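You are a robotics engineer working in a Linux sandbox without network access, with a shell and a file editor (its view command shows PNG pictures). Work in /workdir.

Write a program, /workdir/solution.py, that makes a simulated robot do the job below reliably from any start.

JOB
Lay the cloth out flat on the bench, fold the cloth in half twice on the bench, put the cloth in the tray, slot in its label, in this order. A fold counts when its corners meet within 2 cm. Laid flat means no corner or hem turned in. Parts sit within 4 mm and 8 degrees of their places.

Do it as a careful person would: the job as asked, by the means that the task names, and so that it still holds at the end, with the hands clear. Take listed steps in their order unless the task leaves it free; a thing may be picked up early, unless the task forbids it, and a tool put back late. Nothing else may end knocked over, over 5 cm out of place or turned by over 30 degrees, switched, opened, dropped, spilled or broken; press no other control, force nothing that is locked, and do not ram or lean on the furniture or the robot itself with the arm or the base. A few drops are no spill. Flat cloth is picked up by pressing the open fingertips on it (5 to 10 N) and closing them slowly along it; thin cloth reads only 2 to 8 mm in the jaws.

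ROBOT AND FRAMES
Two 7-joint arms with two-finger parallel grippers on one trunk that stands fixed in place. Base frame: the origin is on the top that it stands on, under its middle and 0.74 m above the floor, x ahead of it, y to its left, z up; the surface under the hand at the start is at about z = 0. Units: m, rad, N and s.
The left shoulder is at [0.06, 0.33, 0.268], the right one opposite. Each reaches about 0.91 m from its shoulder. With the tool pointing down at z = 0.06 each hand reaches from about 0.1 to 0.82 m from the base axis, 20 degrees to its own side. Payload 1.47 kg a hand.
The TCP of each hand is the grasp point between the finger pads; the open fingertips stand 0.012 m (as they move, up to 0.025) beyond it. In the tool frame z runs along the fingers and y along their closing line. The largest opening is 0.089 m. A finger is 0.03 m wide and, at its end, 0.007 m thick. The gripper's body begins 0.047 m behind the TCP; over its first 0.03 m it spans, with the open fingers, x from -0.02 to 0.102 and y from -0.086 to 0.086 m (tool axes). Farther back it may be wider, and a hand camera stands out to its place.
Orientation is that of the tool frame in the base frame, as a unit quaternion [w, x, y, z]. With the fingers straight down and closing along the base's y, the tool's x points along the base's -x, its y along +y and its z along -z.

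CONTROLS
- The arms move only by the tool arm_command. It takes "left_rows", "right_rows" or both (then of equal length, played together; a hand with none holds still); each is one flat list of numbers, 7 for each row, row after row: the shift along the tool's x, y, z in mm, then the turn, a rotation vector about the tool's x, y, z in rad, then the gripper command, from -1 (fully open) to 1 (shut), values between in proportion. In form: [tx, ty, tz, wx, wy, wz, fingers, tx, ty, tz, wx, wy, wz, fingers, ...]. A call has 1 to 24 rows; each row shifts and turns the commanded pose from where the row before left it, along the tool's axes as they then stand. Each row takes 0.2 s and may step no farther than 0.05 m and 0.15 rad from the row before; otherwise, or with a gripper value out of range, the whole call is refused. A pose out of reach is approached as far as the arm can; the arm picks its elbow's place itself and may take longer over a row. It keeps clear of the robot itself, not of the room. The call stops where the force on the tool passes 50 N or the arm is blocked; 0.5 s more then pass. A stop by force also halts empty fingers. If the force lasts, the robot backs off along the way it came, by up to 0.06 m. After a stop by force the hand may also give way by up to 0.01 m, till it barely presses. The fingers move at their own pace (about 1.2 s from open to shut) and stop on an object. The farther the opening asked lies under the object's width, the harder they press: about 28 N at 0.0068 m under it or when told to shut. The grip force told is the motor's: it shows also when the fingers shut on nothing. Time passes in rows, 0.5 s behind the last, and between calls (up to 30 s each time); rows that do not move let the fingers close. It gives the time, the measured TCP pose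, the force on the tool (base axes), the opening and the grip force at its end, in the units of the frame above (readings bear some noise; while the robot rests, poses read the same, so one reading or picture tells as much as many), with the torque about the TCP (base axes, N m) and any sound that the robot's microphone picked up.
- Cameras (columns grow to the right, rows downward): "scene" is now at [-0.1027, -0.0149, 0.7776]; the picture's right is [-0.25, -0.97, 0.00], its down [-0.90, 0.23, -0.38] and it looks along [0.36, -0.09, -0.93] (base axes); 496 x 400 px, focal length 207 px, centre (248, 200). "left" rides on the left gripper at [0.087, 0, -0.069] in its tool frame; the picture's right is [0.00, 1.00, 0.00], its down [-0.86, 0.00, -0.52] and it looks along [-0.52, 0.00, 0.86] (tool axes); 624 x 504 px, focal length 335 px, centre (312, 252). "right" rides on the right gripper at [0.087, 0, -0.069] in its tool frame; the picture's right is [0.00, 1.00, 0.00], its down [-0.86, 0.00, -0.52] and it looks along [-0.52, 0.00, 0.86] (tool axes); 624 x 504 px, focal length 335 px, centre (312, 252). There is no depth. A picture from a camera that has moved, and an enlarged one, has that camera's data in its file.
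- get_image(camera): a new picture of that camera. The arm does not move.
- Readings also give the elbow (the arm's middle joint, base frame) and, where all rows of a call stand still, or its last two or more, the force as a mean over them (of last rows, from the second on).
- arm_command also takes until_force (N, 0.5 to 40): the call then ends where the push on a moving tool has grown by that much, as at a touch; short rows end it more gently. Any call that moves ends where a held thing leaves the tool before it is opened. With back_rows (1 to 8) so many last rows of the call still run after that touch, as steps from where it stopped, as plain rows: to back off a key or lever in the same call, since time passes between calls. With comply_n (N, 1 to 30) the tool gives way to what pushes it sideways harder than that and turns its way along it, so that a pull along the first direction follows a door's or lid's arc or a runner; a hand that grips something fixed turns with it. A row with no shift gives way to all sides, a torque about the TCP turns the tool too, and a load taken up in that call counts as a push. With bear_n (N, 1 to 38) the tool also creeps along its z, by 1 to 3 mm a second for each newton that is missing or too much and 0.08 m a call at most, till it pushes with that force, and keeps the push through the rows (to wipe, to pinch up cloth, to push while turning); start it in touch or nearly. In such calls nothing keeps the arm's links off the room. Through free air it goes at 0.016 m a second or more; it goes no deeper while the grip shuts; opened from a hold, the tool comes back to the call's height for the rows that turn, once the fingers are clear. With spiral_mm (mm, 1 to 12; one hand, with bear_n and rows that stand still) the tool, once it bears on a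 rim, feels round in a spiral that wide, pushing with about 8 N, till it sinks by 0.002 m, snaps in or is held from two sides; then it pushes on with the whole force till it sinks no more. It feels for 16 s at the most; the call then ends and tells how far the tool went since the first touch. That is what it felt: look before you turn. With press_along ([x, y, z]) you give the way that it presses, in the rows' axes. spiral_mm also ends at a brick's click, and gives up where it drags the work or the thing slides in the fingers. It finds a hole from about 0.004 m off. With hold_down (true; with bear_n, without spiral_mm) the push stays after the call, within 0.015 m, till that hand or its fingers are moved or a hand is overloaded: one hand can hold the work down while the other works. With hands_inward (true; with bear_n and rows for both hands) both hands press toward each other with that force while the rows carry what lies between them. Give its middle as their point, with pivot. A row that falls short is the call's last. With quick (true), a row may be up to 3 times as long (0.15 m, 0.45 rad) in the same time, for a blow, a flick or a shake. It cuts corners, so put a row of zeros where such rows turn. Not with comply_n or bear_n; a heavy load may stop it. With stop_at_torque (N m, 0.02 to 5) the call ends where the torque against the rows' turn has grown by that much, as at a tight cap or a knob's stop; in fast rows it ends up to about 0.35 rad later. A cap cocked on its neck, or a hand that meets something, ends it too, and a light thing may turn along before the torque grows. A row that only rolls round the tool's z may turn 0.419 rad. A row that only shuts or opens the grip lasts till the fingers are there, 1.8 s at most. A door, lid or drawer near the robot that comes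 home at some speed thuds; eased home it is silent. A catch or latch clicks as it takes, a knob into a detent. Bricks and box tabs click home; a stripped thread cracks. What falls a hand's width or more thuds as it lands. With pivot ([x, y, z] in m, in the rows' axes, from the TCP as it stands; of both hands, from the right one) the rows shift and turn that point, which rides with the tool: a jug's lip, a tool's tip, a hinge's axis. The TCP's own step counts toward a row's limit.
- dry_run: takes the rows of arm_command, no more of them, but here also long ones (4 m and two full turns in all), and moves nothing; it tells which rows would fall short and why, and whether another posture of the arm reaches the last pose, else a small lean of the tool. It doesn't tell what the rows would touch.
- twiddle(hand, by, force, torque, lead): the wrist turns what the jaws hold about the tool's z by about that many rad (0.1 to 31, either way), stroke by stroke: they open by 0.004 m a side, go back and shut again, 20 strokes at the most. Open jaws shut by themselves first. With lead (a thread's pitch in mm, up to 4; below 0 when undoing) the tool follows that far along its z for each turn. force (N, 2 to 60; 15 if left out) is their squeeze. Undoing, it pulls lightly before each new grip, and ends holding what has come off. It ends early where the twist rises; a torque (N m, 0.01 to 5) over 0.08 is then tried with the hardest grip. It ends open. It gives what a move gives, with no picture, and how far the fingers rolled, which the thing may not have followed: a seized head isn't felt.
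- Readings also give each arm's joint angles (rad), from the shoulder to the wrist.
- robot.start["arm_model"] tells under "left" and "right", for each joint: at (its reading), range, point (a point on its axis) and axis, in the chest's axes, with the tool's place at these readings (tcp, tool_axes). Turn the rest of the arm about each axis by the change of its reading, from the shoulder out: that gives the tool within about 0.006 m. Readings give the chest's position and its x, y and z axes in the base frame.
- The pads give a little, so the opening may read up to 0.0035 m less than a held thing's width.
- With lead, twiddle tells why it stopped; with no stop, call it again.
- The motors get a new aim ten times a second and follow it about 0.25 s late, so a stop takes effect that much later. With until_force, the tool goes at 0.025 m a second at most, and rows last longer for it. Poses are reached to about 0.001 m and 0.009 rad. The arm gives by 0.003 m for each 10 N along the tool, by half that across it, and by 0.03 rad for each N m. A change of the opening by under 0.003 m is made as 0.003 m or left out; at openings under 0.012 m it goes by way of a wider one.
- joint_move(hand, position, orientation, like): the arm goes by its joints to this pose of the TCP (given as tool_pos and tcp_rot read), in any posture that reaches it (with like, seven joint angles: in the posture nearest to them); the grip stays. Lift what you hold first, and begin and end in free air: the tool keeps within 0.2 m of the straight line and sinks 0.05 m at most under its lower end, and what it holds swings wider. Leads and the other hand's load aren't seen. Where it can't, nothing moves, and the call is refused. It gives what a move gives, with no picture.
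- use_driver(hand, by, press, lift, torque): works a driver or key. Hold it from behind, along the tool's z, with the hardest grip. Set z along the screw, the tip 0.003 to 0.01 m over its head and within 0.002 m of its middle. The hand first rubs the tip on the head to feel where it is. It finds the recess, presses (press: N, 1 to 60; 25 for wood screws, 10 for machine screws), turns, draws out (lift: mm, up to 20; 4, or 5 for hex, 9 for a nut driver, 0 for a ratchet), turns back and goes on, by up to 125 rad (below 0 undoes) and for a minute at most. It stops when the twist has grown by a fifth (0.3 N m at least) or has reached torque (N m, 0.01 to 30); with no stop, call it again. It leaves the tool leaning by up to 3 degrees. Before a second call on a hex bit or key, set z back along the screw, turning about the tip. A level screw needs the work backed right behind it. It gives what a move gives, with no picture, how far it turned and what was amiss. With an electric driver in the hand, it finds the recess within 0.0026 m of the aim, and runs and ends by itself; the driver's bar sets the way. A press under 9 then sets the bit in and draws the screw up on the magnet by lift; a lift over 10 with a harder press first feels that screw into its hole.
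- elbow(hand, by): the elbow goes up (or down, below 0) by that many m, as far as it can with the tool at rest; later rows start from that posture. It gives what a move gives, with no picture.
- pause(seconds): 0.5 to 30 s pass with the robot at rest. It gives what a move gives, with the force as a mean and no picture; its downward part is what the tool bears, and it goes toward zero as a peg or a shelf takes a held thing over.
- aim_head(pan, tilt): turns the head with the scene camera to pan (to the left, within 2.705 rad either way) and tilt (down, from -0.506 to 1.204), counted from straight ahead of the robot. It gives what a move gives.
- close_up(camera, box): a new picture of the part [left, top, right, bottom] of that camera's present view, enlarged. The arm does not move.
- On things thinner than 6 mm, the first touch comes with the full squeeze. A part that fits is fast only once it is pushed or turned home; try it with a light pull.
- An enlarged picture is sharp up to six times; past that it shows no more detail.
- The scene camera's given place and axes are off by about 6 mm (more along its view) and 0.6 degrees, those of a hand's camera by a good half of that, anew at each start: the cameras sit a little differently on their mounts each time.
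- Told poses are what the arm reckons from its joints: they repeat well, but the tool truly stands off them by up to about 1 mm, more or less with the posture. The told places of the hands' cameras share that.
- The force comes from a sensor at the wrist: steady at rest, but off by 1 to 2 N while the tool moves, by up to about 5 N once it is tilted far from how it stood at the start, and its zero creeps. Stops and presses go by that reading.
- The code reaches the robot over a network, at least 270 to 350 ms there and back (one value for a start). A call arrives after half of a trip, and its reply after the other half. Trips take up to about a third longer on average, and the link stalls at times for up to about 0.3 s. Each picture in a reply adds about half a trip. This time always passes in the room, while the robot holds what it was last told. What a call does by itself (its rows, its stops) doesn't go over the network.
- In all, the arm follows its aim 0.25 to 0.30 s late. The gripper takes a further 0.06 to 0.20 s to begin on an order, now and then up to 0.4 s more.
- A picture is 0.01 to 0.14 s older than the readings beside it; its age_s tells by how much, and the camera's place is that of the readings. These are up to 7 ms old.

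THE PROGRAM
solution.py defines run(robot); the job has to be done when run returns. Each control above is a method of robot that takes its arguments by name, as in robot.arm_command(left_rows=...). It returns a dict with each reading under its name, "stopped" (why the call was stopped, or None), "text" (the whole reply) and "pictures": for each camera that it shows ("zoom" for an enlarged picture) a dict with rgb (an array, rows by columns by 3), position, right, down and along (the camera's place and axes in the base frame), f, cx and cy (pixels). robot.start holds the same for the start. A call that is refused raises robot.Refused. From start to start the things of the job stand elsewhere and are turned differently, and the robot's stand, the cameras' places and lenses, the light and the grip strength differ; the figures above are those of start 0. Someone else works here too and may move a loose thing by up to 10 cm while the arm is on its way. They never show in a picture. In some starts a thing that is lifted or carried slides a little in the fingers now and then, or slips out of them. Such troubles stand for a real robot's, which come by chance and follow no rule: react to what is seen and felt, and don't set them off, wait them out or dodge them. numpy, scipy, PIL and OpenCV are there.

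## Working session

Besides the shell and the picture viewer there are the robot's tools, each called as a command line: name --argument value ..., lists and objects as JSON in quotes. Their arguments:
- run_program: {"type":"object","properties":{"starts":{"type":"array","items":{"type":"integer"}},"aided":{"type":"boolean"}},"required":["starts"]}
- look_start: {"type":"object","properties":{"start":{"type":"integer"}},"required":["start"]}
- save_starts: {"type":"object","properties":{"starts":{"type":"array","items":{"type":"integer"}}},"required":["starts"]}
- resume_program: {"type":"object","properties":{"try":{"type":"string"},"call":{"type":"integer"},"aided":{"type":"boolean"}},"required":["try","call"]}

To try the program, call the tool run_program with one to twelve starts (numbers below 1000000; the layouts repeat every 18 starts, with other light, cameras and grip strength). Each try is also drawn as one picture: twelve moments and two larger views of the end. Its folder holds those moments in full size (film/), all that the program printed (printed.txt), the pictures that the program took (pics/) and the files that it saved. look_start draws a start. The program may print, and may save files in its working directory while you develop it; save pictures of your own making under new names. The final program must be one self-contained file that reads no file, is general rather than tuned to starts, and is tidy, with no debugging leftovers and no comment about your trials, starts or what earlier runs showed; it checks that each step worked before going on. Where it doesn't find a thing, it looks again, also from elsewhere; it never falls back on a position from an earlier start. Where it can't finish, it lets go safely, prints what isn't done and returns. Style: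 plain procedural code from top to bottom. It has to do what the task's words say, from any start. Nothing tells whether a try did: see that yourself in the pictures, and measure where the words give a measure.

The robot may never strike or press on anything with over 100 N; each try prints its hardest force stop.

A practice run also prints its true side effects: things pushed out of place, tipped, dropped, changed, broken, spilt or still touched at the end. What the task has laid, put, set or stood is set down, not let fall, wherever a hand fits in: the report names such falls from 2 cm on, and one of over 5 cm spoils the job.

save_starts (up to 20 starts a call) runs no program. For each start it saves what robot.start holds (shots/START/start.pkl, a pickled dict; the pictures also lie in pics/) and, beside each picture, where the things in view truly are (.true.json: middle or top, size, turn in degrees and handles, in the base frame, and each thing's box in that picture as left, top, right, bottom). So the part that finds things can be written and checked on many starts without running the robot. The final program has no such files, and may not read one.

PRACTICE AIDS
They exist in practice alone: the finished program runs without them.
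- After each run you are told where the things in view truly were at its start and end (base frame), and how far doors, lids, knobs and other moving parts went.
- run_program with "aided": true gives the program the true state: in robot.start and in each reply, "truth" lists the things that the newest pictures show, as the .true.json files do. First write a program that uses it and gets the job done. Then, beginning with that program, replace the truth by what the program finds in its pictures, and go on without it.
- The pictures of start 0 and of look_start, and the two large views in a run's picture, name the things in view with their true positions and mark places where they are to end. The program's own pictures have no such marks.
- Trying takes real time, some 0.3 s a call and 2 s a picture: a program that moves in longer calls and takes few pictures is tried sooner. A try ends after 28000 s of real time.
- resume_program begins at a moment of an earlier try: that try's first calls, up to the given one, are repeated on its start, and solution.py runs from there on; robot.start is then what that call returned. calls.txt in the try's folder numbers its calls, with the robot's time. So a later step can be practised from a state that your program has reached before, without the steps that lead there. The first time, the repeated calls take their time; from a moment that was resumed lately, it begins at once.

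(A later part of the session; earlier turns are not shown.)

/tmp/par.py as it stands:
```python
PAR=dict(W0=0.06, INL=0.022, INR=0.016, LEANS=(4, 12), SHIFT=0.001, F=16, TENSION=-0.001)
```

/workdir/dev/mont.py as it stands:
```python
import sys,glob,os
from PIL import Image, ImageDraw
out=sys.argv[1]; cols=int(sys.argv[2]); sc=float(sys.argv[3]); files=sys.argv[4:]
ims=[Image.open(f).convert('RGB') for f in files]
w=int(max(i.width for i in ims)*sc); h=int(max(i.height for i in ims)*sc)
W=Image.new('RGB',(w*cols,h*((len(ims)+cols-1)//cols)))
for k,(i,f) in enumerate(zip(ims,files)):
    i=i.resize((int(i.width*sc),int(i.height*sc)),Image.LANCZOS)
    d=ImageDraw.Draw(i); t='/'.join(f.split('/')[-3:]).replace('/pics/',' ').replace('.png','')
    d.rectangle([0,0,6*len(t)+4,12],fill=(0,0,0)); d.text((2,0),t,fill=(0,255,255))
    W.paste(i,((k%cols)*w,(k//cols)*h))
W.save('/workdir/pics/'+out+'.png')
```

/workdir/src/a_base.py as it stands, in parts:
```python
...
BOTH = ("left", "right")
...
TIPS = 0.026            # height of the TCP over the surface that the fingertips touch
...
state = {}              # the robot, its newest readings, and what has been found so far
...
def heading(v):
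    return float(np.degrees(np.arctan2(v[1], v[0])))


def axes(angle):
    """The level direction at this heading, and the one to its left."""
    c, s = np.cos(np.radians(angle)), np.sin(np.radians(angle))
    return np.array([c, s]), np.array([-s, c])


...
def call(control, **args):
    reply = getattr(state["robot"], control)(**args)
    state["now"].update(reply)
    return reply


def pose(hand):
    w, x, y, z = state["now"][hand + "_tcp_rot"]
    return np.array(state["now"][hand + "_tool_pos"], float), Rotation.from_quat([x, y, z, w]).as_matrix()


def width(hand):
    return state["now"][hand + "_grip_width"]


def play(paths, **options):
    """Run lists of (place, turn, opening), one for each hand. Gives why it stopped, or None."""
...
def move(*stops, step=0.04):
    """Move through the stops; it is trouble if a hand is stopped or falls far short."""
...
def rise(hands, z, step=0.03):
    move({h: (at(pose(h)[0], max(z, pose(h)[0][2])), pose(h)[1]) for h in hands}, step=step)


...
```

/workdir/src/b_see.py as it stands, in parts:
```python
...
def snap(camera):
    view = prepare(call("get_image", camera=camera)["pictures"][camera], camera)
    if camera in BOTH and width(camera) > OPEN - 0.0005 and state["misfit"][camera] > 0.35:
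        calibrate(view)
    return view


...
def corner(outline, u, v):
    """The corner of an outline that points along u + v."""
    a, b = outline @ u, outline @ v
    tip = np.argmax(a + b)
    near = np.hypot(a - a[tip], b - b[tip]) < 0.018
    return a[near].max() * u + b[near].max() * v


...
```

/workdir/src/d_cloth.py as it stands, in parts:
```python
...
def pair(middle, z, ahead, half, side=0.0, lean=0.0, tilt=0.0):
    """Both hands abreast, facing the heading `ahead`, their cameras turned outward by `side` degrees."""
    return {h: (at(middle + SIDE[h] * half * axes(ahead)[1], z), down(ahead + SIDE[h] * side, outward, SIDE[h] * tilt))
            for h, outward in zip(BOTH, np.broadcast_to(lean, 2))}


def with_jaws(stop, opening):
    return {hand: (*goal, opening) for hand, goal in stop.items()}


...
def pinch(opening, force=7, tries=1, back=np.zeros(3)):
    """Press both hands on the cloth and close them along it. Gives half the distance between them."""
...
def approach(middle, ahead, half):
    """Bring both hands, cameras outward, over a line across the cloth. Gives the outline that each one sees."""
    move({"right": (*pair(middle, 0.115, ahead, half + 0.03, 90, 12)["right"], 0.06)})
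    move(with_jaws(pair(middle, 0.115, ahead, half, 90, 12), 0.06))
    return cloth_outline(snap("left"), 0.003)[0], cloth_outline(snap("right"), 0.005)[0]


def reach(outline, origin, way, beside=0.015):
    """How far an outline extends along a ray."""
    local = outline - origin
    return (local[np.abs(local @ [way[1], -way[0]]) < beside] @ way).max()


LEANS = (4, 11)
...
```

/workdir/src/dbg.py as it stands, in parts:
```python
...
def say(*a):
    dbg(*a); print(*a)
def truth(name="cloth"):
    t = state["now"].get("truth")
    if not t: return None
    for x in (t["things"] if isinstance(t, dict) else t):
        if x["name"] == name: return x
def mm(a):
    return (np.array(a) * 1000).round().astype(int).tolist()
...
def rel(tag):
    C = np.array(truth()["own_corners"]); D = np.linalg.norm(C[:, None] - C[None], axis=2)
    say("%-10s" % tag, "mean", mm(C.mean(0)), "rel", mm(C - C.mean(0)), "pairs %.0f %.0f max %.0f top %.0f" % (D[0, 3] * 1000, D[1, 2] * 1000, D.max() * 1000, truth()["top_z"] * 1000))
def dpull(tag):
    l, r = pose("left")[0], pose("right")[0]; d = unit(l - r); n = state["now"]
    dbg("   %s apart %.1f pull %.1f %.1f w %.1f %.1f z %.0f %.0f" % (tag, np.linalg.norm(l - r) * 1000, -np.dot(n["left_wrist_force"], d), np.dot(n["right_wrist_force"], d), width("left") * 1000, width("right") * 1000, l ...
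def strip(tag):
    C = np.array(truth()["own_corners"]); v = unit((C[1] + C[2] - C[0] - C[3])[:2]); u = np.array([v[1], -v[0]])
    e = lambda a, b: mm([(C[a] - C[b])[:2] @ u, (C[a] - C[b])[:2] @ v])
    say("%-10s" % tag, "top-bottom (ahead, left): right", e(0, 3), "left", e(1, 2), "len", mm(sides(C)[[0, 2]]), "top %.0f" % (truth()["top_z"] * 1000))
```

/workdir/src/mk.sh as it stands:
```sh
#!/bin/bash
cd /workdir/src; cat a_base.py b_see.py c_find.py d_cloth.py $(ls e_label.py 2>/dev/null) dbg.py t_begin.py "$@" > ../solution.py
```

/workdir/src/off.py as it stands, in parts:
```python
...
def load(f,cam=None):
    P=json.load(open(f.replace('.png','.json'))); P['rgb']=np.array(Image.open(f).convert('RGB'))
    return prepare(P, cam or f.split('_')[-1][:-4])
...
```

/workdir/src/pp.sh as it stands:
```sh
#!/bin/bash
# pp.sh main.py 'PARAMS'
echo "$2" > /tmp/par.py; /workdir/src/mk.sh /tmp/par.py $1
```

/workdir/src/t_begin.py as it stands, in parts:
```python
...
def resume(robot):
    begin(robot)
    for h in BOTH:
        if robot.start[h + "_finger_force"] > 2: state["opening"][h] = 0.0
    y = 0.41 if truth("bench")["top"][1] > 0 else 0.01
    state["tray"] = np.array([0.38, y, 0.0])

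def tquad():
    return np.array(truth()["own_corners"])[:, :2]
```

```bash
cd /workdir; cat src/d_cloth.py; cat src/dbg.py src/t_begin.py src/t_two.py src/t_t.py
```

```text
# ---------------------------------------------------------------- the cloth

def work_place():
    """The middle of the free bench beside the tray, where both hands reach."""
    return np.array([0.39, min(state["tray"][1] - 0.32, 0.0)])


def pair(middle, z, ahead, half, side=0.0, lean=0.0, tilt=0.0):
    """Both hands abreast, facing the heading `ahead`, their cameras turned outward by `side` degrees."""
    return {h: (at(middle + SIDE[h] * half * axes(ahead)[1], z), down(ahead + SIDE[h] * side, outward, SIDE[h] * tilt))
            for h, outward in zip(BOTH, np.broadcast_to(lean, 2))}


def with_jaws(stop, opening):
    return {hand: (*goal, opening) for hand, goal in stop.items()}


def twist(hand):
    """Torque about the fingers' breadth, which tells how unevenly the two fingertips bear."""
    return np.dot(state["now"][hand + "_moment"], pose(hand)[1][:, 0])


def press(opening, force, tries):
    """Set both hands on the cloth, and rock them till all fingertips bear alike."""
    free = {hand: twist(hand) for hand in BOTH}
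    for hand in BOTH:
        touch(hand, 0.0)
    rock = dict.fromkeys(BOTH, 0.0)
    for _ in range(tries):
        play({h: [(pose(h)[0], pose(h)[1] @ Rotation.from_rotvec([rock[h], 0, 0]).as_matrix(), opening)] * 3
              for h in BOTH}, bear_n=force)
        uneven = {hand: (twist(hand) - free[hand]) / (force * opening / 2) for hand in BOTH}
        dbg("uneven", np.round(list(uneven.values()), 2))  #DBG
        rock = {hand: 0.009 * np.clip(share, -1, 1) * (abs(share) > 0.25) for hand, share in uneven.items()}
        if max(map(abs, uneven.values())) < 0.35:
            break


def pinch(opening, force=7, tries=1, back=np.zeros(3)):
    """Press both hands on the cloth and close them along it. Gives half the distance between them."""
    press(opening, force, tries)
    steps = list(np.linspace(opening, 0.012, 2 + int(opening / 0.015))) + [0.0] * 3
    play({h: [(pose(h)[0] + back * (opening - w) / 2, pose(h)[1], w) for w in steps] for h in BOTH}, bear_n=force)
    if max(map(width, BOTH)) > 0.014:
        dbg("STALL", width("left"), width("right"))  #DBG
        play({h: [(*pose(h), 0.0)] * 8 for h in BOTH}, bear_n=5)
    return np.linalg.norm((pose("left")[0] - pose("right")[0])[:2]) / 2


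def is_flat(outline):
    lengths = sides(corners(outline))
    return area(outline) > 0.96 * CLOTH ** 2 and lengths.min() > 0.955 * CLOTH


def lay_flat(outline):
    """Press on the edge that lies open and draw the cloth along by it, which pulls its pleats out."""
    quad = corners(outline)
    edge = heading(quad[1] - quad[2])
    grip = (quad[1] + quad[2]) / 2 - 0.025 * axes(edge)[1]
    move({"right": (at(grip, 0.12), down(-30), 0.0)}, {"right": (at(grip, 0.055), down(-30))})
    touch("right", 0.0)
    x, y = work_place()
    drag("right", [([x + 0.02, grip[1] + 0.04], -edge / 2), ([x + 0.03, grip[1] + 0.14], -edge), ([x, y + 0.12], -edge)])
    rise(["right"], 0.10)
    return see_cloth(work_place())


def far_corners(guesses, ahead):
    """Each hand looks at the far corner of the cloth on its side."""
    u, v = axes(ahead)
    found = {}
    for hand in BOTH:
        outline = cloth_outline(snap(hand))[0]
        found[hand] = corner(outline, u, SIDE[hand] * v)
    dbg("far corners", mm(found["right"]), mm(found["left"]))  #DBG
    return found


def over_corners(found, z, inward):
    ahead = heading(found["left"] - found["right"]) - 90
    middle = (found["left"] + found["right"]) / 2 - 0.005 * axes(ahead)[0]
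    return pair(middle, z, ahead, np.linalg.norm(found["left"] - found["right"]) / 2 - inward)


def first_fold(outline):
    """Hang the cloth by two corners, lay its lower half down, and bring the corners onto the other two."""
    quad = corners(outline)
    found, ahead = {"right": quad[0], "left": quad[1]}, heading(quad[1] - quad[0]) - 90
    move({"right": with_jaws(over_corners(found, 0.12, 0.024), 0.03)["right"]})
    move(with_jaws(over_corners(found, 0.09, 0.024), 0.03))
    found = far_corners(found, ahead)
    move(over_corners(found, 0.036, 0.024), step=0.02)
    half = pinch(0.03) + 0.0015
    middle = (pose("left")[0] + pose("right")[0])[:2] / 2
    top = work_place() + [0.07, 0.0]
    turned = -58 * top[1]
    u = axes(turned)[0]
    move(pair(middle, 0.06, ahead, half), pair(top, 0.32, turned, half), step=0.025)
    dpull("lifted")  #DBG
    move(*[pair(top - back * u, z, turned, half) for back, z in ((0.02, 0.29), (0.185, 0.135), (0.165, 0.105))], step=0.015)
    for short in (0.07, 0.03, 0.0):
        found = far_corners(found, turned)
        ahead = heading(found["left"] - found["right"]) - 90
        u, v = axes(ahead)
        middle = (found["left"] + found["right"]) / 2 - (short + 0.003) * u - 0.005 * v
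        move(pair(middle, TIPS + max(0.01, 0.004 + 0.7 * short), ahead, half), step=0.012)
    dpull("over")  #DBG
    move(pair(middle, 0.029, ahead, half - 0.004), step=0.005)
    play({h: [(*pose(h), 0.0)] * 4 for h in BOTH}, bear_n=3)
    play({h: [(pose(h)[0] + at(SIDE[h] * v, 0) * 0.011 * k, pose(h)[1], 0.03 * k) for k in (0.25, 0.5, 0.75, 1)]
          for h in BOTH}, bear_n=3)
    rise(BOTH, 0.08, 0.015)
    pass  #DBG
    park_left()
    return see_cloth(middle - 0.07 * u, 0.28), ahead


def turn_strip(outline, ahead):
    """Press on the middle of the folded strip and turn it till it points ahead."""
    quad = corners(outline, ahead)
    middle, ahead = quad.mean(0), heading(quad[1] - quad[0]) - 90
    move({"right": (at(middle, 0.10), down(ahead), 0.07)}, {"right": (at(middle, 0.04), down(ahead))})
    touch("right", -0.005)
    goal = work_place() + [0.02, 0.06]
    drag("right", [(middle + [0.02, 0], 90 - ahead), (goal, 90 - ahead)], 0.015)
    rise(["right"], 0.10)
    return see_cloth(goal, 0.28)


def approach(middle, ahead, half):
    """Bring both hands, cameras outward, over a line across the cloth. Gives the outline that each one sees."""
    move({"right": (*pair(middle, 0.115, ahead, half + 0.03, 90, 12)["right"], 0.06)})
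    move(with_jaws(pair(middle, 0.115, ahead, half, 90, 12), 0.06))
    return cloth_outline(snap("left"), 0.003)[0], cloth_outline(snap("right"), 0.005)[0]


def reach(outline, origin, way, beside=0.015):
    """How far an outline extends along a ray."""
    local = outline - origin
    return (local[np.abs(local @ [way[1], -way[0]]) < beside] @ way).max()


LEANS = (4, 11)
def second_fold(outline):
    """Lift the strip by its middle, so that its ends hang together, and lay it down."""
    strip("turned")  #DBG
    quad = corners(outline)
    ahead = heading(quad[1] - quad[2])
    u, v = axes(ahead)
    left, right = approach(quad.mean(0), ahead, 0.055)
    far, near = corner(left, u, v), corner(left, -u, v)
    C = tquad(); dbg("corner err", mm(far - (C[0] + C[3]) / 2), mm(near - (C[1] + C[2]) / 2))  #DBG
    ahead = heading(far - near) + 1.5
    u, v = axes(ahead)
    origin = (far + near) / 2 - 0.005 * u
    ends = reach(left, origin, v) - 0.022, 0.016 - reach(right, origin, -v)
    middle = origin + np.mean(ends) * v
    move(with_jaws(pair(middle, 0.07, ahead, np.ptp(ends) / 2, 90, LEANS), 0.056), pair(middle, 0.042, ahead, np.ptp(ends) / 2, 90, LEANS), step=0.02)
    half = pinch(0.056, 12, 4) - 0.001
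    dpull("pinched"); say("w", [mm(width(h)) for h in BOTH], "tcp", [mm((pose(h)[0][:2] - C.mean(0)) @ u) for h in BOTH])  #DBG
    top = middle - 0.07 * u
    move(pair(middle, 0.05, ahead, half, 90, LEANS), pair(middle, 0.175, ahead, half, 90, LEANS), pair(top, 0.185, ahead, half, 90, LEANS), step=0.015)
    snap("left"); rel("hang"); dpull("hang")  #DBG
    move(*[pair(top + forth * u, z, ahead, half, 90, LEANS, tilt)
           for forth, z, tilt in ((0.02, 0.155, 0), (0.07, 0.13, 0), (0.13, 0.08, 5), (0.175, 0.036, 10), (0.2, 0.033, 10))], step=0.012)
    play({h: [(*pose(h), 0.03)] * 3 for h in BOTH})
    rise(BOTH, 0.10, 0.015)
    snap("left"); rel("fold 2")  #DBG
    park_left()
    return see_cloth(middle + 0.06 * u, 0.2)


def put_in_tray(outline):
    """Pinch the packet by its folded edge, carry it hanging, and lay it down on the tray's floor."""
    quad = corners(outline)
    ahead = heading(quad[1] - quad[0]) - 90
    middle = (quad[0] + quad[1]) / 2 - 0.021 * axes(ahead)[0]
    approach(middle, ahead, sides(quad)[0] / 2 - 0.024, 0.05)
    half = pinch(0.05) + 0.001
    tray, facing = state["tray"][:2], wrap(state["tray"][2], 90)
    u = axes(facing)[0]
    lean = 12 if np.linalg.norm(tray - shoulder("right")[:2]) < 0.65 else 25
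    move(pair(middle, 0.05, ahead, half, 90, 12), pair(middle - 0.06 * axes(ahead)[0], 0.20, ahead, half, 90, 12), step=0.015)
    snap("left"); snap("right"); rel("hang"); dpull("hang")  #DBG
    move(pair(tray - 0.085 * u, 0.20, facing, half, 90, lean), step=0.025)
    snap("left"); snap("right"); rel("over tray"); dpull("over")  #DBG
    move(*[pair(tray + forth * u, z, facing, half, 90, lean)
           for forth, z in ((-0.085, 0.17), (-0.075, 0.155), (-0.04, 0.137), (0.01, 0.095), (0.055, 0.055), (0.06, 0.05))], step=0.012)
    snap("left"); snap("right"); rel("laid"); dpull("laid")  #DBG
    play({h: [(*pose(h), 0.035)] * 3 for h in BOTH})
    rise(BOTH, 0.13, 0.015)
    move({"right": (*overlook("right", work_place(), 0.2, -90), OPEN)})
    park_left()
    snap("left"); rel("in tray")  #DBG


def dbg(*a):
    np.set_printoptions(precision=4, suppress=True, linewidth=200)
    with open("log.txt", "a") as f: print("[%.0f]" % state["now"]["time"], *a, file=f)
def say(*a):
    dbg(*a); print(*a)
def truth(name="cloth"):
    t = state["now"].get("truth")
    if not t: return None
    for x in (t["things"] if isinstance(t, dict) else t):
        if x["name"] == name: return x
def mm(a):
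    return (np.array(a) * 1000).round().astype(int).tolist()
def dbgt(tag):
    c = truth()
    if c:
        C = np.array(c["own_corners"]); D = np.linalg.norm(C[:, None] - C[None], axis=2)
        others = [(mm(t["centre"]), t["yaw"]) for t in state["now"]["truth"] if t["name"] in ("tray", "label card") and "centre" in t]
        if others != state.get("others", others): dbg("OTHERS", state["others"], "->", others)
        state["others"] = others
        dbg("  TRUE", tag, "open %.2f top %.3f" % (c["lies_open"], c["top_z"]), mm(C), "sides", mm(sides(C)), "max %.0f" % (D.max() * 1000))
def dzoom(hand, view, point, w):
    u, v = project(view, point); h = w * 0.7
    H, W = view["rgb"].shape[:2]
    u = np.clip(u, w / 2 + 1, W - 1 - w / 2); v = np.clip(v, h / 2 + 1, H - 1 - h / 2)
    return prepare(call("close_up", camera=hand, box=[int(u - w / 2), int(v - h / 2), int(u + w / 2), int(v + h / 2)])["pictures"]["zoom"], hand)
def dhand(tag, hands=BOTH):
    n = state["now"]
    for h in hands: dbg("  ", tag, h, n[h + "_tool_pos"], "F", n[h + "_wrist_force"], "w", n[h + "_grip_width"], "q", n[h + "_joint angles"])
def rel(tag):
    C = np.array(truth()["own_corners"]); D = np.linalg.norm(C[:, None] - C[None], axis=2)
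    say("%-10s" % tag, "mean", mm(C.mean(0)), "rel", mm(C - C.mean(0)), "pairs %.0f %.0f max %.0f top %.0f" % (D[0, 3] * 1000, D[1, 2] * 1000, D.max() * 1000, truth()["top_z"] * 1000))
def dpull(tag):
    l, r = pose("left")[0], pose("right")[0]; d = unit(l - r); n = state["now"]
    dbg("   %s apart %.1f pull %.1f %.1f w %.1f %.1f z %.0f %.0f" % (tag, np.linalg.norm(l - r) * 1000, -np.dot(n["left_wrist_force"], d), np.dot(n["right_wrist_force"], d), width("left") * 1000, width("right") * 1000, l[2] * 1000, r[2] * 1000))
def strip(tag):
    C = np.array(truth()["own_corners"]); v = unit((C[1] + C[2] - C[0] - C[3])[:2]); u = np.array([v[1], -v[0]])
    e = lambda a, b: mm([(C[a] - C[b])[:2] @ u, (C[a] - C[b])[:2] @ v])
    say("%-10s" % tag, "top-bottom (ahead, left): right", e(0, 3), "left", e(1, 2), "len", mm(sides(C)[[0, 2]]), "top %.0f" % (truth()["top_z"] * 1000))


def begin(robot):
    state.update(robot=robot, now=dict(robot.start), opening={h: robot.start[h + "_grip_width"] for h in BOTH},
                 mount={camera: np.zeros(6) for camera in ("left", "right", "scene")}, misfit={h: 1.5 for h in BOTH})

def resume(robot):
    begin(robot)
    for h in BOTH:
        if robot.start[h + "_finger_force"] > 2: state["opening"][h] = 0.0
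    y = 0.41 if truth("bench")["top"][1] > 0 else 0.01
    state["tray"] = np.array([0.38, y, 0.0])

def tquad():
    return np.array(truth()["own_corners"])[:, :2]

def run(robot):
    begin(robot)
    find_tray()
    outline = find_cloth()
    outline = lay_flat(outline); dbg("flat?", is_flat(outline))
    outline, ahead = first_fold(outline)
    outline = turn_strip(outline, ahead)
    outline = second_fold(outline)

def run(robot):
    resume(robot)
    outline = see_cloth(np.array(truth()["centre"][:2]), 0.2); rel("packet")
    quad = corners(outline)
    ahead = heading(quad[1] + quad[0] - quad[2] - quad[3])
    u, v = axes(ahead)
    edge = np.percentile(outline @ u, 88)
    band = outline[np.abs(outline @ u - (edge - 0.02)) < 0.012] @ v
    left, right = band.max() - INL, band.min() + INR
    middle = (edge - 0.01) * u + (left + right) / 2 * v; half = (left - right) / 2
    move({"right": (*pair(middle, 0.10, ahead, half + 0.03, 90, 12)["right"], 0.06)})
    move(with_jaws(pair(middle, 0.10, ahead, half, 90, 12), 0.06))
    spot = {}
    for h in BOTH:
        o = cloth_outline(snap(h), 0.006)[0]; p = pose(h)[0][:2]
        spot[h] = p + (((o - p)[np.abs((o - p) @ v) < 0.012] @ u).max() - DEPTH + W0 / 2 + TIPS * np.sin(np.radians(TILT))) * u
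    ahead = heading(spot["left"] - spot["right"]) - 90; u, v = axes(ahead); middle = (spot["left"] + spot["right"]) / 2
    move(with_jaws(pair(middle, 0.07, ahead, half, 90, LEAN, TILT), W0), pair(middle, 0.045, ahead, half, 90, LEAN, TILT), step=0.02)
    half = pinch(W0) + 0.001
    snap("left"); snap("right"); rel("pinched"); say([mm(width(h)) for h in BOTH], mm(half))
    tray, facing = state["tray"][:2], wrap(state["tray"][2], 90)
    lean = 12 if np.linalg.norm(tray - shoulder("right")[:2]) < 0.65 else 25
    move(pair(middle, 0.05, ahead, half, 90, LEAN), pair(middle - 0.07 * u, 0.21, ahead, half, 90, LEAN), step=0.015)
    snap("left"); snap("right"); rel("hang"); say([mm(width(h)) for h in BOTH])
    u = axes(facing)[0]
    move(pair(tray - 0.04 * u, 0.21, facing, half, 90, lean), pair(tray - 0.06 * u, 0.18, facing, half, 90, lean), step=0.02)
    snap("left"); rel("over tray")
    move(*[pair(tray + forth * u, z, facing, half, 90, lean, tilt)
           for forth, z, tilt in ((-0.05, 0.165, 0), (-0.02, 0.145, 0), (0.025, 0.10, 5), (0.07, 0.055, 15), (0.075, 0.05, 15))], step=0.012)
    snap("left"); snap("right"); rel("laid")
    play({h: [(*pose(h), 0.025)] * 3 for h in BOTH})
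    rise(BOTH, 0.13, 0.015)
    move({"right": (*overlook("right", work_place(), 0.2, -90), OPEN)})
    park_left()
    snap("left"); rel("in tray")
```

```bash
cd /workdir; cat src/t_p.py; cat dev/show.sh dev/last.sh; ls runs | tail -20; python3 - <<'E'
import json,glob
f=sorted(glob.glob('/workdir/shots/0/pics/*true.json'))[0]
for t in json.load(open(f)):
    print(t)
E
```

```text
def run(robot):
    resume(robot)
    P = dict(SHIFT=0.007, INL=0.016, INR=0.010, W0=0.06, LEANS=(12, 12), PICS=0, TENSION=0.001); P.update(PAR)
    snap("right"); state["F"] = P.get("F", 7)
    C = tquad()
    far, near = (C[0] + C[3]) / 2, (C[1] + C[2]) / 2
    ahead = heading(far - near)
    u, v = axes(ahead)
    left, right = approach((far + near) / 2 - 0.072 * v, ahead, 0.06)
    origin = (far + near) / 2 - P["SHIFT"] * u
    ends = reach(left, origin, v) - P["INL"], P["INR"] - reach(right, origin, -v)
    middle = origin + np.mean(ends) * v; W0 = P["W0"]; L = P["LEANS"]
    move(with_jaws(pair(middle, 0.07, ahead, np.ptp(ends) / 2, 90, L), W0), pair(middle, 0.042, ahead, np.ptp(ends) / 2, 90, L), step=0.02)
    half = pinch(W0) + P["TENSION"]
    snap("left")
    D = tquad() - C
    say("moved", mm(D @ u), mm(D @ v), "w", [mm(width(h)) for h in BOTH])
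    top = middle - 0.07 * u
    move(pair(middle, 0.05, ahead, half, 90, L), pair(middle, 0.175, ahead, half, 90, L), pair(top, 0.185, ahead, half, 90, L), step=0.015)
    snap("left")
    C = np.array(truth()["own_corners"]); say("lat", mm((C[:, :2] - C[:, :2].mean(0)) @ v), "z", mm(C[:, 2] - C[:, 2].mean()), "pull %.1f %.1f" % (-np.dot(state["now"]["left_wrist_force"][:2], v), np.dot(state["now"]["right_wrist_force"][:2], v)))
    if not P.get("LAY"): return
    T = P.get("TILT", 12)
    move(*[pair(top + forth * u, z, ahead, half, 90, L, T * share)
           for forth, z, share in ((0.02, 0.155, 0), (0.07, 0.13, 0.3), (0.13, 0.08, 0.7), (0.175, 0.036, 1), (0.205, 0.033, 1))], step=0.012)
    snap("left"); rel("laid"); dpull("laid")
    play({h: [(*pose(h), 0.02)] * 3 for h in BOTH})
    move({h: (pose(h)[0] + at(u * 0.02, 0.03), pose(h)[1]) for h in BOTH}, {h: (pose(h)[0] + at(u * 0.02, 0.07), pose(h)[1]) for h in BOTH}, step=0.012)
    snap("left"); rel("fold 2")
#!/bin/bash
# montage of the last run's pictures (skipping the start ones)
D=${D:-$(ls -d /workdir/runs/* | tail -1)}
python3 /workdir/dev/mont.py m ${1:-3} ${2:-0.8} $(ls $D/pics/*.png | grep -v /000_ | grep "${3:-png}")
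#!/bin/bash
D=${D:-$(ls -d /workdir/runs/* | tail -1)}
grep -vE "calibrate|touch|  pinch (left|right)|swing|find " $D/log.txt | cut -c1-${1:-170}
063_start7
064_start11
065_start3
066_start7
067_start11
068_start3
069_start7
070_start11
071_start3
072_start21
073_start21
074_start7
075_start11
076_start3
077_start1
077_start11
077_start21
077_start22
077_start3
077_start7
time_s
things
```

```bash
cd /workdir; python3 - <<'E'
import json,glob
f=sorted(glob.glob('/workdir/shots/0/pics/*true.json'))[0]
for t in json.load(open(f))['things']:
    print(t)
E
ls runs/056_start22 runs/056_start22/film; pip list 2>/dev/null | head -40; nproc
```

```text
{'name': 'cloth', 'centre': [0.198, -0.669, 0.006], 'corners': [[0.356, -0.597, 0.005], [0.068, -0.557, 0.001], [0.05, -0.694, 0.001], [0.308, -0.799, 0.003]], 'top_z': 0.03, 'own_corners': [[0.308, -0.799, 0.003], [0.356, -0.597, 0.005], [0.068, -0.557, 0.001], [0.05, -0.694, 0.001]], 'lies_open': 0.6}
{'name': 'bench', 'top': [0.225, -0.22, 0.0], 'size': [1.28, 0.81], 'yaw': 90.0}
{'name': 'tray', 'top': [0.38, 0.01, 0.014], 'size': [0.208, 0.208], 'yaw': 90.0}
{'name': 'label card', 'centre': [0.55, -0.03, 0.035], 'size': [0.082, 0.053, 0.002], 'yaw': 90.0, 'tilt': 90, 'foot_top_z': [0.009, 0.062], 'box': [313, 257, 375, 275]}
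{'name': 'tray', 'centre': [0.38, 0.01, 0.037], 'size': [0.224, 0.225, 0.056], 'yaw': 90.0, 'tilt': 0, 'foot_top_z': [0.009, 0.065], 'box': [278, 6, 517, 226]}
{'name': 'fabric project board', 'centre': [0.42, 0.01, 0.012], 'size': [0.245, 0.33, 0.023], 'yaw': 90.0, 'tilt': 0, 'foot_top_z': [0.0, 0.023], 'box': [269, 0, 516, 273]}
runs/056_start22:
calls.txt
film
film.png
log.txt
pics
printed.txt
solution.py

runs/056_start22/film:
00_0s.png
01_18s.png
02_29s.png
03_40s.png
04_51s.png
05_68s.png
06_79s.png
07_94s.png
08_105s.png
09_120s.png
10_142s.png
11_154s.png
2
```

```bash
cd /workdir; cat > src/t_w.py <<'E'

def run(robot):
    resume(robot)
    P = dict(BACK=0.024, INL=0.012, INR=0.016, W0=0.03, LEANS=(4, 12), F=10, H=35); P.update(PAR)
    snap("right"); strip("start")
    C = tquad(); W0, L = P["W0"], P["LEANS"]
    ahead = heading(C[0] - C[1]); u, v = axes(ahead)
    left, right = approach(C[0] - 0.07 * v - 0.06 * u, ahead, 0.06)
    fl, fr = corner(left, u, v), corner(right, u, -v)
    say("seen", mm([(fl - C[0]) @ u, (fl - C[0]) @ v]), "crease", mm([(fr - C[0]) @ u, (fr - C[0]) @ v]))
    a, b = C[0] - P["BACK"] * u - P["INL"] * v, fr - P["BACK"] * u + P["INR"] * v
    ahead = heading(a - b) - 90; u, v = axes(ahead); middle, half = (a + b) / 2, np.linalg.norm(a - b) / 2
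    move(with_jaws(pair(middle, 0.07, ahead, half, 90, L), W0), pair(middle, 0.042, ahead, half, 90, L), step=0.02)
    half = pinch(W0, P["F"], 1)
    snap("left"); snap("right"); strip("pinched"); say("w", [mm(width(h)) for h in BOTH])
    top, H = np.array([0.47, -0.22]) + [0, state["tray"][1] - 0.01] if state["tray"][1] < 0.2 else np.array([0.47, 0.0]), P["H"] if state["tray"][1] < 0.2 else 0
    u, v = axes(H)
    move(pair(middle, 0.06, ahead, half, 90, L), pair(top, 0.31, H, half, 90, L), step=0.02)
    snap("left"); rel("hang"); say("w", [mm(width(h)) for h in BOTH]); dpull("hang")
    move(*[pair(top - back * u, z, H, half, 90, L) for back, z in ((0.02, 0.275), (0.185, 0.125), (0.165, 0.095))], step=0.015)
    for short in (0.07, 0.03, 0.0):
        snap("left"); C = tquad()
        aim = (C[1] + C[2]) / 2
        middle = aim - (P["BACK"] + short) * u - (P["INL"] + half) * v
        move(pair(middle, TIPS + max(0.018, 0.008 + 0.7 * short), H, half, 90, L), step=0.012)
    snap("left"); snap("right"); rel("over")
    move(pair(middle, 0.036, H, half, 90, L), step=0.005)
    play({h: [(*pose(h), 0.0)] * 4 for h in BOTH}, bear_n=3)
    play({h: [(*pose(h), 0.03 * k) for k in (0.25, 0.5, 0.75, 1)] for h in BOTH}, bear_n=3)
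    rise(BOTH, 0.10, 0.015)
    snap("left"); snap("right"); rel("fold 2")
E
src/pp.sh t_w.py 'PAR=dict()'
```

```text
(no output)
```

resume_program --try "056_start22" --call 51 --aided true

```text
start 22: the program ran to its end; ended at 156 s after 29 calls; force stops 0; side effects: none; picture: runs/078_start22/film.png
truly, at the start (base frame, m): cloth middle [0.213, -0.71, 0.006], its own corners [[0.334, -0.832, 0.003], [0.365, -0.625, 0.005], [0.075, -0.61, 0.001], [0.068, -0.747, 0.001]], 59% lying open; bench top [0.225, -0.22, 0.0], turned 90.0 degrees; tray top [0.38, 0.01, 0.014], turned 90.0 degrees; label card middle [0.55, -0.03, 0.035], turned 90.0 degrees; tray middle [0.38, 0.01, 0.037], turned 90.0 degrees; fabric project board middle [0.42, 0.01, 0.012], turned 90.0 degrees
truly, at the end (base frame, m): cloth middle [0.463, -0.299, 0.01], its own corners [[0.438, -0.232, 0.004], [0.441, -0.17, 0.004], [0.49, -0.264, 0.001], [0.502, -0.373, 0.001]], 27% lying open; bench top [0.225, -0.22, 0.0], turned 90.0 degrees; tray top [0.38, 0.01, 0.014], turned 90.0 degrees; label card middle [0.55, -0.03, 0.035], turned 90.0 degrees; fabric project board middle [0.42, 0.01, 0.012], turned 90.0 degrees; tray middle [0.38, 0.01, 0.037], turned 90.0 degrees
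start      top-bottom (ahead, left): right [7, -7] left [-3, -1] len [293, 287] top 13
seen [3, 4] crease [4, -142]
pinched    top-bottom (ahead, left): right [8, 0] left [-2, -2] len [267, 269] top 15
w [3, 4]
hang       mean [472, -229, 108] rel [[-36, 66, 157], [-38, 63, -90], [8, -32, -107], [66, -95, 41]] pairs 223 107 max 285 top 288
w [2, 2]
over       mean [464, -261, 3] rel [[-31, 25, 3], [-34, 86, 2], [21, -4, -2], [43, -109, -2]] pairs 153 106 max 210 top 44
fold 2     mean [468, -260, 3] rel [[-30, 28, 1], [-27, 90, 1], [22, -4, -2], [34, -113, -2]] pairs 155 106 max 212 top 40
```

```bash
cd /workdir; ls runs/078_start22/pics; dev/show.sh 4 0.62; dev/last.sh
```

```text
067_right.json
067_right.png
069_right.json
069_right.png
073_left.json
073_left.png
074_right.json
074_right.png
082_left.json
082_left.png
083_right.json
083_right.png
085_left.json
085_left.png
088_left.json
088_left.png
090_left.json
090_left.png
092_left.json
092_left.png
095_left.json
095_left.png
096_right.json
096_right.png
102_left.json
102_left.png
103_right.json
103_right.png
[105] start      top-bottom (ahead, left): right [7, -7] left [-3, -1] len [293, 287] top 13
[112] seen [3, 4] crease [4, -142]
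[121] uneven [ 0.85 -0.57]
[129] pinched    top-bottom (ahead, left): right [8, 0] left [-2, -2] len [267, 269] top 15
[129] w [3, 4]
[134] short left [ 0.4386 -0.1752  0.31  ] [-0.0007 -0.001  -0.0085]
[134] hang       mean [472, -229, 108] rel [[-36, 66, 157], [-38, 63, -90], [8, -32, -107], [66, -95, 41]] pairs 223 107 max 285 top 288
[134] w [2, 2]
[134]    hang apart 109.1 pull -0.3 0.1 w 2.0 1.7 z 302 304
[147] over       mean [464, -261, 3] rel [[-31, 25, 3], [-34, 86, 2], [21, -4, -2], [43, -109, -2]] pairs 153 106 max 210 top 44
[155] fold 2     mean [468, -260, 3] rel [[-30, 28, 1], [-27, 90, 1], [22, -4, -2], [34, -113, -2]] pairs 155 106 max 212 top 40
```

View /workdir/pics/m.png

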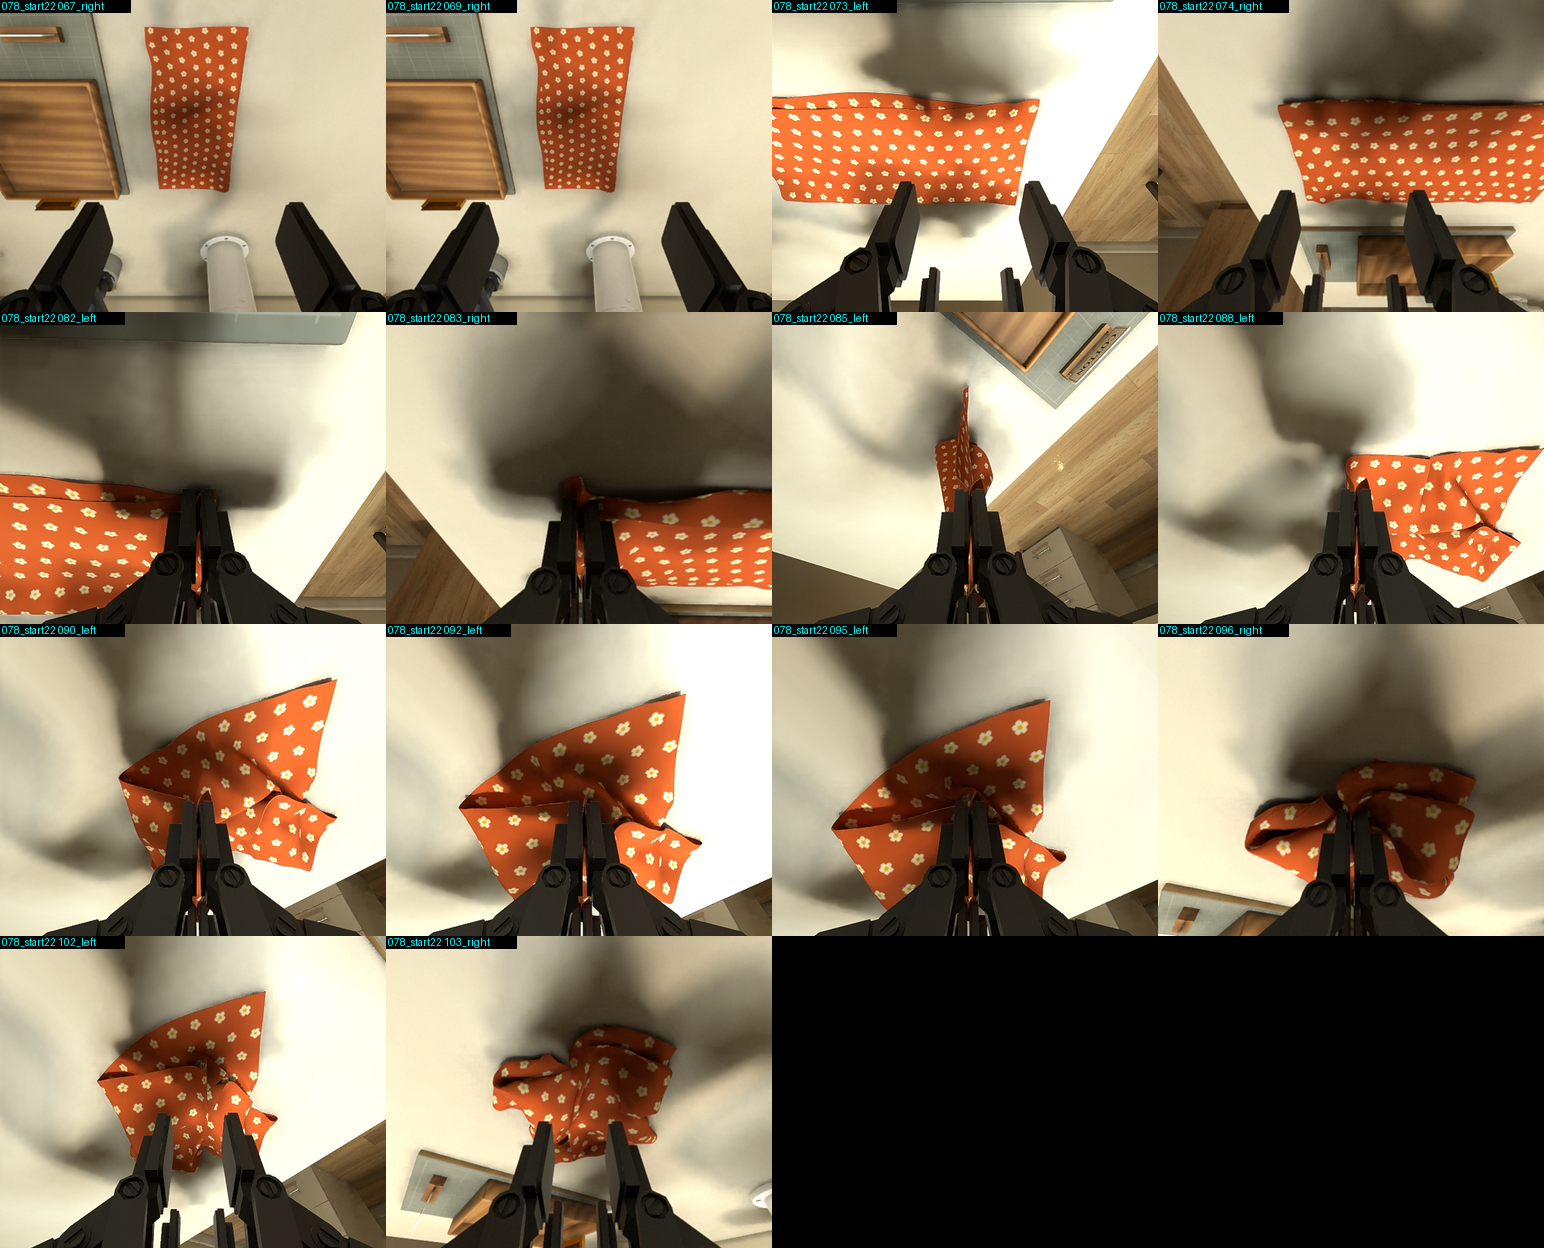

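```bash
cd /workdir; sed -i 's/half = pinch(W0, P\["F"\], 1)/half = pinch(W0, P["F"], P.get("TRIES", 3))/; s/\[(\*pose(h), 0.03 \* k) for k in/[(*pose(h), W0 * k) for k in/' src/t_w.py; src/pp.sh t_w.py 'PAR=dict(W0=0.054, BACK=0.038, INL=0.024, F=12)'
```

```text
(no output)
```

resume_program --try "056_start22" --call 51 --aided true

```text
start 22: the program ran to its end; ended at 160 s after 30 calls; force stops 0; side effects: none; picture: runs/079_start22/film.png
truly, at the start (base frame, m): cloth middle [0.213, -0.71, 0.006], its own corners [[0.334, -0.832, 0.003], [0.365, -0.625, 0.005], [0.075, -0.61, 0.001], [0.068, -0.747, 0.001]], 59% lying open; bench top [0.225, -0.22, 0.0], turned 90.0 degrees; tray top [0.38, 0.01, 0.014], turned 90.0 degrees; label card middle [0.55, -0.03, 0.035], turned 90.0 degrees; tray middle [0.38, 0.01, 0.037], turned 90.0 degrees; fabric project board middle [0.42, 0.01, 0.012], turned 90.0 degrees
truly, at the end (base frame, m): cloth middle [0.425, -0.288, 0.008], its own corners [[0.42, -0.2, 0.001], [0.397, -0.19, 0.003], [0.451, -0.177, 0.001], [0.371, -0.269, 0.001]], 25% lying open; bench top [0.225, -0.22, 0.0], turned 90.0 degrees; tray top [0.38, 0.01, 0.014], turned 90.0 degrees; label card middle [0.55, -0.03, 0.035], turned 90.0 degrees; tray middle [0.38, 0.01, 0.037], turned 90.0 degrees; fabric project board middle [0.42, 0.01, 0.012], turned 90.0 degrees
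start      top-bottom (ahead, left): right [7, -7] left [-3, -1] len [293, 287] top 13
seen [3, 4] crease [4, -142]
pinched    top-bottom (ahead, left): right [9, -5] left [-3, -1] len [247, 243] top 24
w [10, 3]
hang       mean [440, -182, 137] rel [[-4, 29, 122], [-15, -15, -105], [12, -27, -125], [6, 14, 109]] pairs 22 36 max 254 top 298
w [10, 3]
over       mean [415, -208, 1] rel [[-5, 0, 1], [-10, 22, 0], [42, 25, 0], [-27, -48, 0]] pairs 53 52 max 100 top 39
fold 2     mean [410, -209, 2] rel [[10, 9, 0], [-13, 19, 2], [41, 32, 0], [-39, -60, 0]] pairs 85 56 max 122 top 33
```

```bash
cd /workdir; python3 dev/mont.py m 4 0.62 $(ls $(ls -d runs/* | tail -1)/pics/*.png | tail -n 10); dev/last.sh | grep -E "uneven|STALL|apart"
```

```text
[121] uneven [ 0.48 -0.3 ]
[123] uneven [ 0.23 -0.14]
[137]    hang apart 99.3 pull 0.6 1.2 w 9.5 2.8 z 300 302
```

View /workdir/pics/m.png

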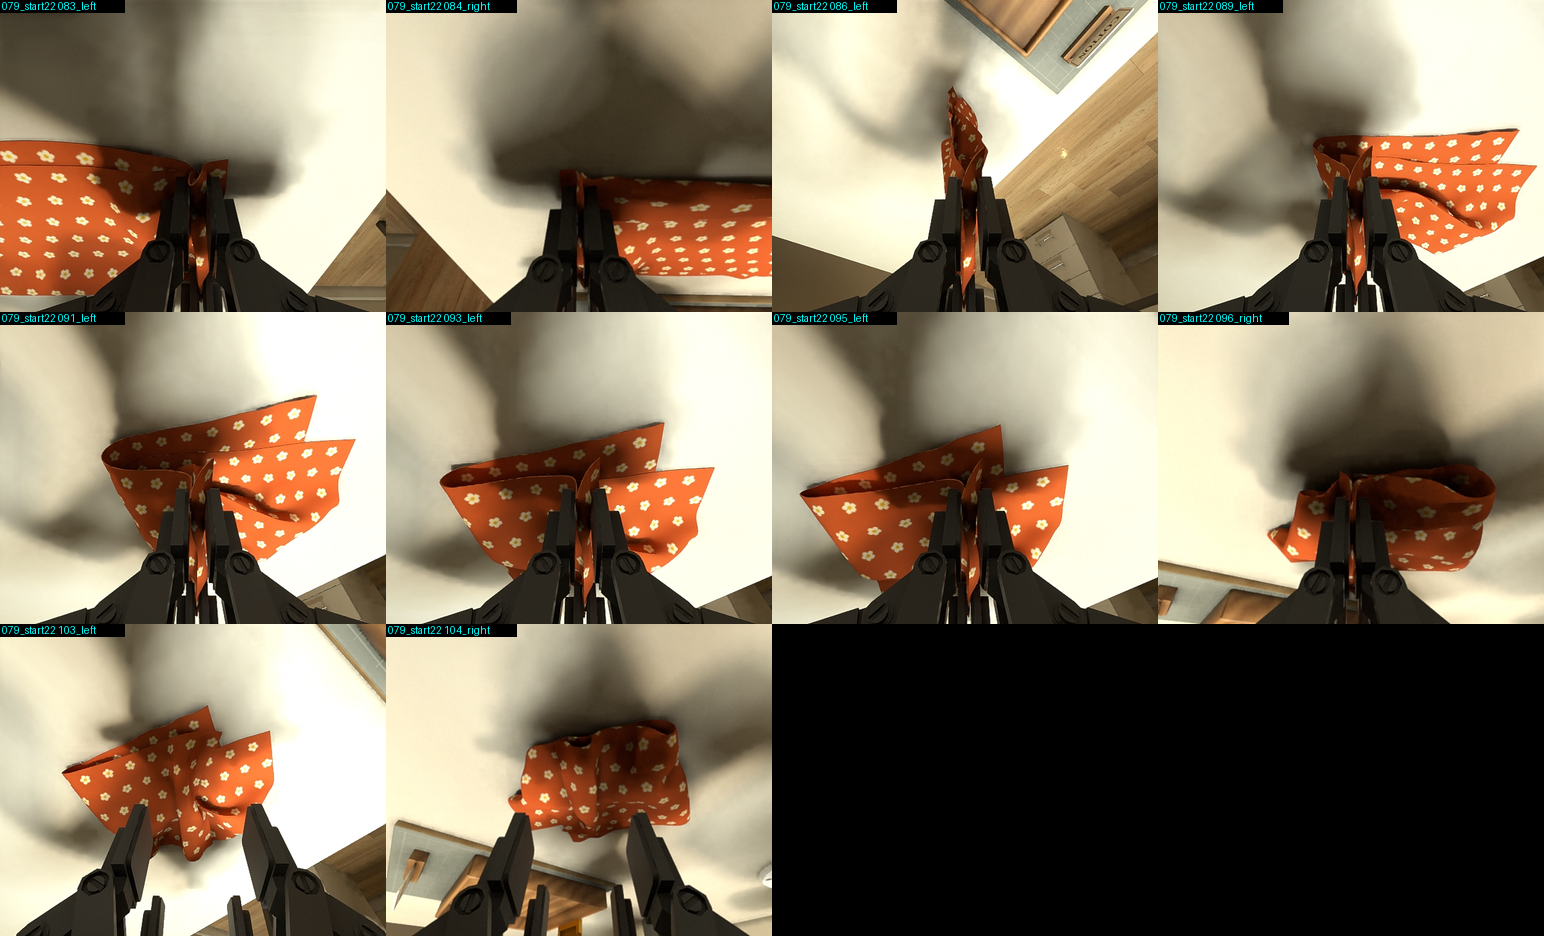

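```bash
cd /workdir; cat > src/t_s.py <<'E'

def run(robot):
    resume(robot)
    P = dict(S=0.0, INL=0.022, INR=0.016, W0=0.056, LEANS=(4, 11), F=12, TENSION=-0.001, H=0); P.update(PAR)
    snap("right"); C = tquad(); W0, L = P["W0"], P["LEANS"]
    ahead = heading(C[0] + C[3] - C[1] - C[2]) + P["H"]; u, v = axes(ahead)
    mid = (C[0] + C[1]) / 2
    left, right = approach(mid - 0.068 * v, ahead, 0.055)
    origin = mid + P["S"] * u
    ends = reach(left, origin, v) - P["INL"], P["INR"] - reach(right, origin, -v)
    middle = origin + np.mean(ends) * v
    move(with_jaws(pair(middle, 0.07, ahead, np.ptp(ends) / 2, 90, L), W0), pair(middle, 0.042, ahead, np.ptp(ends) / 2, 90, L), step=0.02)
    half = pinch(W0, P["F"], 4) + P["TENSION"]
    snap("left"); D = tquad() - C
    txt = "S %d tcp %s bot %d moved %s w %s" % (P["S"] * 1000, [mm((pose(h)[0][:2] - mid) @ u) for h in BOTH], mm(((C[2] + C[3]) / 2 - mid) @ u), mm(D @ u), [mm(width(h)) for h in BOTH])
    if P.get("ZOOM"): call("close_up", camera="left", box=[232, 220, 392, 350])
    move(pair(middle, 0.05, ahead, half, 90, L), pair(middle, 0.175, ahead, half, 90, L), step=0.015)
    snap("left")
    C = np.array(truth()["own_corners"]); say(txt, "| lat", mm((C[:, :2] - C[:, :2].mean(0)) @ v), "z", mm(C[:, 2] - C[:, 2].mean()))
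E
src/pp.sh t_s.py 'PAR=dict(S=0.0, ZOOM=1)'
```

```text
(no output)
```

resume_program --try "056_start22" --call 51 --aided true

```text
start 22: the program ran to its end; ended at 139 s after 16 calls; force stops 0; side effects: cover cotton is still touched; picture: runs/080_start22/film.png
truly, at the start (base frame, m): cloth middle [0.213, -0.71, 0.006], its own corners [[0.334, -0.832, 0.003], [0.365, -0.625, 0.005], [0.075, -0.61, 0.001], [0.068, -0.747, 0.001]], 59% lying open; bench top [0.225, -0.22, 0.0], turned 90.0 degrees; tray top [0.38, 0.01, 0.014], turned 90.0 degrees; label card middle [0.55, -0.03, 0.035], turned 90.0 degrees; tray middle [0.38, 0.01, 0.037], turned 90.0 degrees; fabric project board middle [0.42, 0.01, 0.012], turned 90.0 degrees
truly, at the end (base frame, m): cloth middle [0.405, -0.253, 0.091], its own corners [[0.422, -0.188, 0.021], [0.405, -0.196, 0.02], [0.405, -0.185, 0.013], [0.412, -0.191, 0.019]], 8% lying open; bench top [0.225, -0.22, 0.0], turned 90.0 degrees; tray top [0.38, 0.01, 0.014], turned 90.0 degrees; label card middle [0.55, -0.03, 0.035], turned 90.0 degrees; tray middle [0.38, 0.01, 0.037], turned 90.0 degrees; fabric project board middle [0.42, 0.01, 0.012], turned 90.0 degrees
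S 0 tcp [2, 4] bot -4 moved [-26, 27, 24, -22] w [4, 3] | lat [3, -7, 5, -1] z [3, 2, -5, 1]
```

```bash
cd /workdir; src/pp.sh t_s.py 'PAR=dict(S=0.003, ZOOM=1)'
```

```text
(no output)
```

resume_program --try "056_start22" --call 51 --aided true

```text
start 22: the program ran to its end; ended at 135 s after 16 calls; force stops 0; side effects: cover cotton is still touched; picture: runs/081_start22/film.png
truly, at the start (base frame, m): cloth middle [0.213, -0.71, 0.006], its own corners [[0.334, -0.832, 0.003], [0.365, -0.625, 0.005], [0.075, -0.61, 0.001], [0.068, -0.747, 0.001]], 59% lying open; bench top [0.225, -0.22, 0.0], turned 90.0 degrees; tray top [0.38, 0.01, 0.014], turned 90.0 degrees; label card middle [0.55, -0.03, 0.035], turned 90.0 degrees; tray middle [0.38, 0.01, 0.037], turned 90.0 degrees; fabric project board middle [0.42, 0.01, 0.012], turned 90.0 degrees
truly, at the end (base frame, m): cloth middle [0.409, -0.257, 0.091], its own corners [[0.415, -0.184, 0.019], [0.408, -0.202, 0.017], [0.41, -0.195, 0.012], [0.414, -0.194, 0.02]], 7% lying open; bench top [0.225, -0.22, 0.0], turned 90.0 degrees; tray top [0.38, 0.01, 0.014], turned 90.0 degrees; label card middle [0.55, -0.03, 0.035], turned 90.0 degrees; tray middle [0.38, 0.01, 0.037], turned 90.0 degrees; fabric project board middle [0.42, 0.01, 0.012], turned 90.0 degrees
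S 3 tcp [6, 6] bot -4 moved [-23, 29, 27, -20] w [3, 3] | lat [10, -9, -1, 0] z [2, 0, -5, 3]
```

```bash
cd /workdir; src/pp.sh t_s.py 'PAR=dict(S=0.006, ZOOM=1)'
```

```text
(no output)
```

resume_program --try "056_start22" --call 51 --aided true

```text
start 22: the program ran to its end; ended at 134 s after 16 calls; force stops 0; side effects: cover cotton is still touched; picture: runs/082_start22/film.png
truly, at the start (base frame, m): cloth middle [0.213, -0.71, 0.006], its own corners [[0.334, -0.832, 0.003], [0.365, -0.625, 0.005], [0.075, -0.61, 0.001], [0.068, -0.747, 0.001]], 59% lying open; bench top [0.225, -0.22, 0.0], turned 90.0 degrees; tray top [0.38, 0.01, 0.014], turned 90.0 degrees; label card middle [0.55, -0.03, 0.035], turned 90.0 degrees; tray middle [0.38, 0.01, 0.037], turned 90.0 degrees; fabric project board middle [0.42, 0.01, 0.012], turned 90.0 degrees
truly, at the end (base frame, m): cloth middle [0.413, -0.259, 0.088], its own corners [[0.417, -0.19, 0.017], [0.412, -0.209, 0.009], [0.413, -0.204, 0.001], [0.416, -0.197, 0.018]], 8% lying open; bench top [0.225, -0.22, 0.0], turned 90.0 degrees; tray top [0.38, 0.01, 0.014], turned 90.0 degrees; label card middle [0.55, -0.03, 0.035], turned 90.0 degrees; tray middle [0.38, 0.01, 0.037], turned 90.0 degrees; fabric project board middle [0.42, 0.01, 0.012], turned 90.0 degrees
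S 6 tcp [10, 9] bot -4 moved [-20, 24, 22, -17] w [10, 8] | lat [10, -9, -4, 3] z [6, -3, -10, 6]
```

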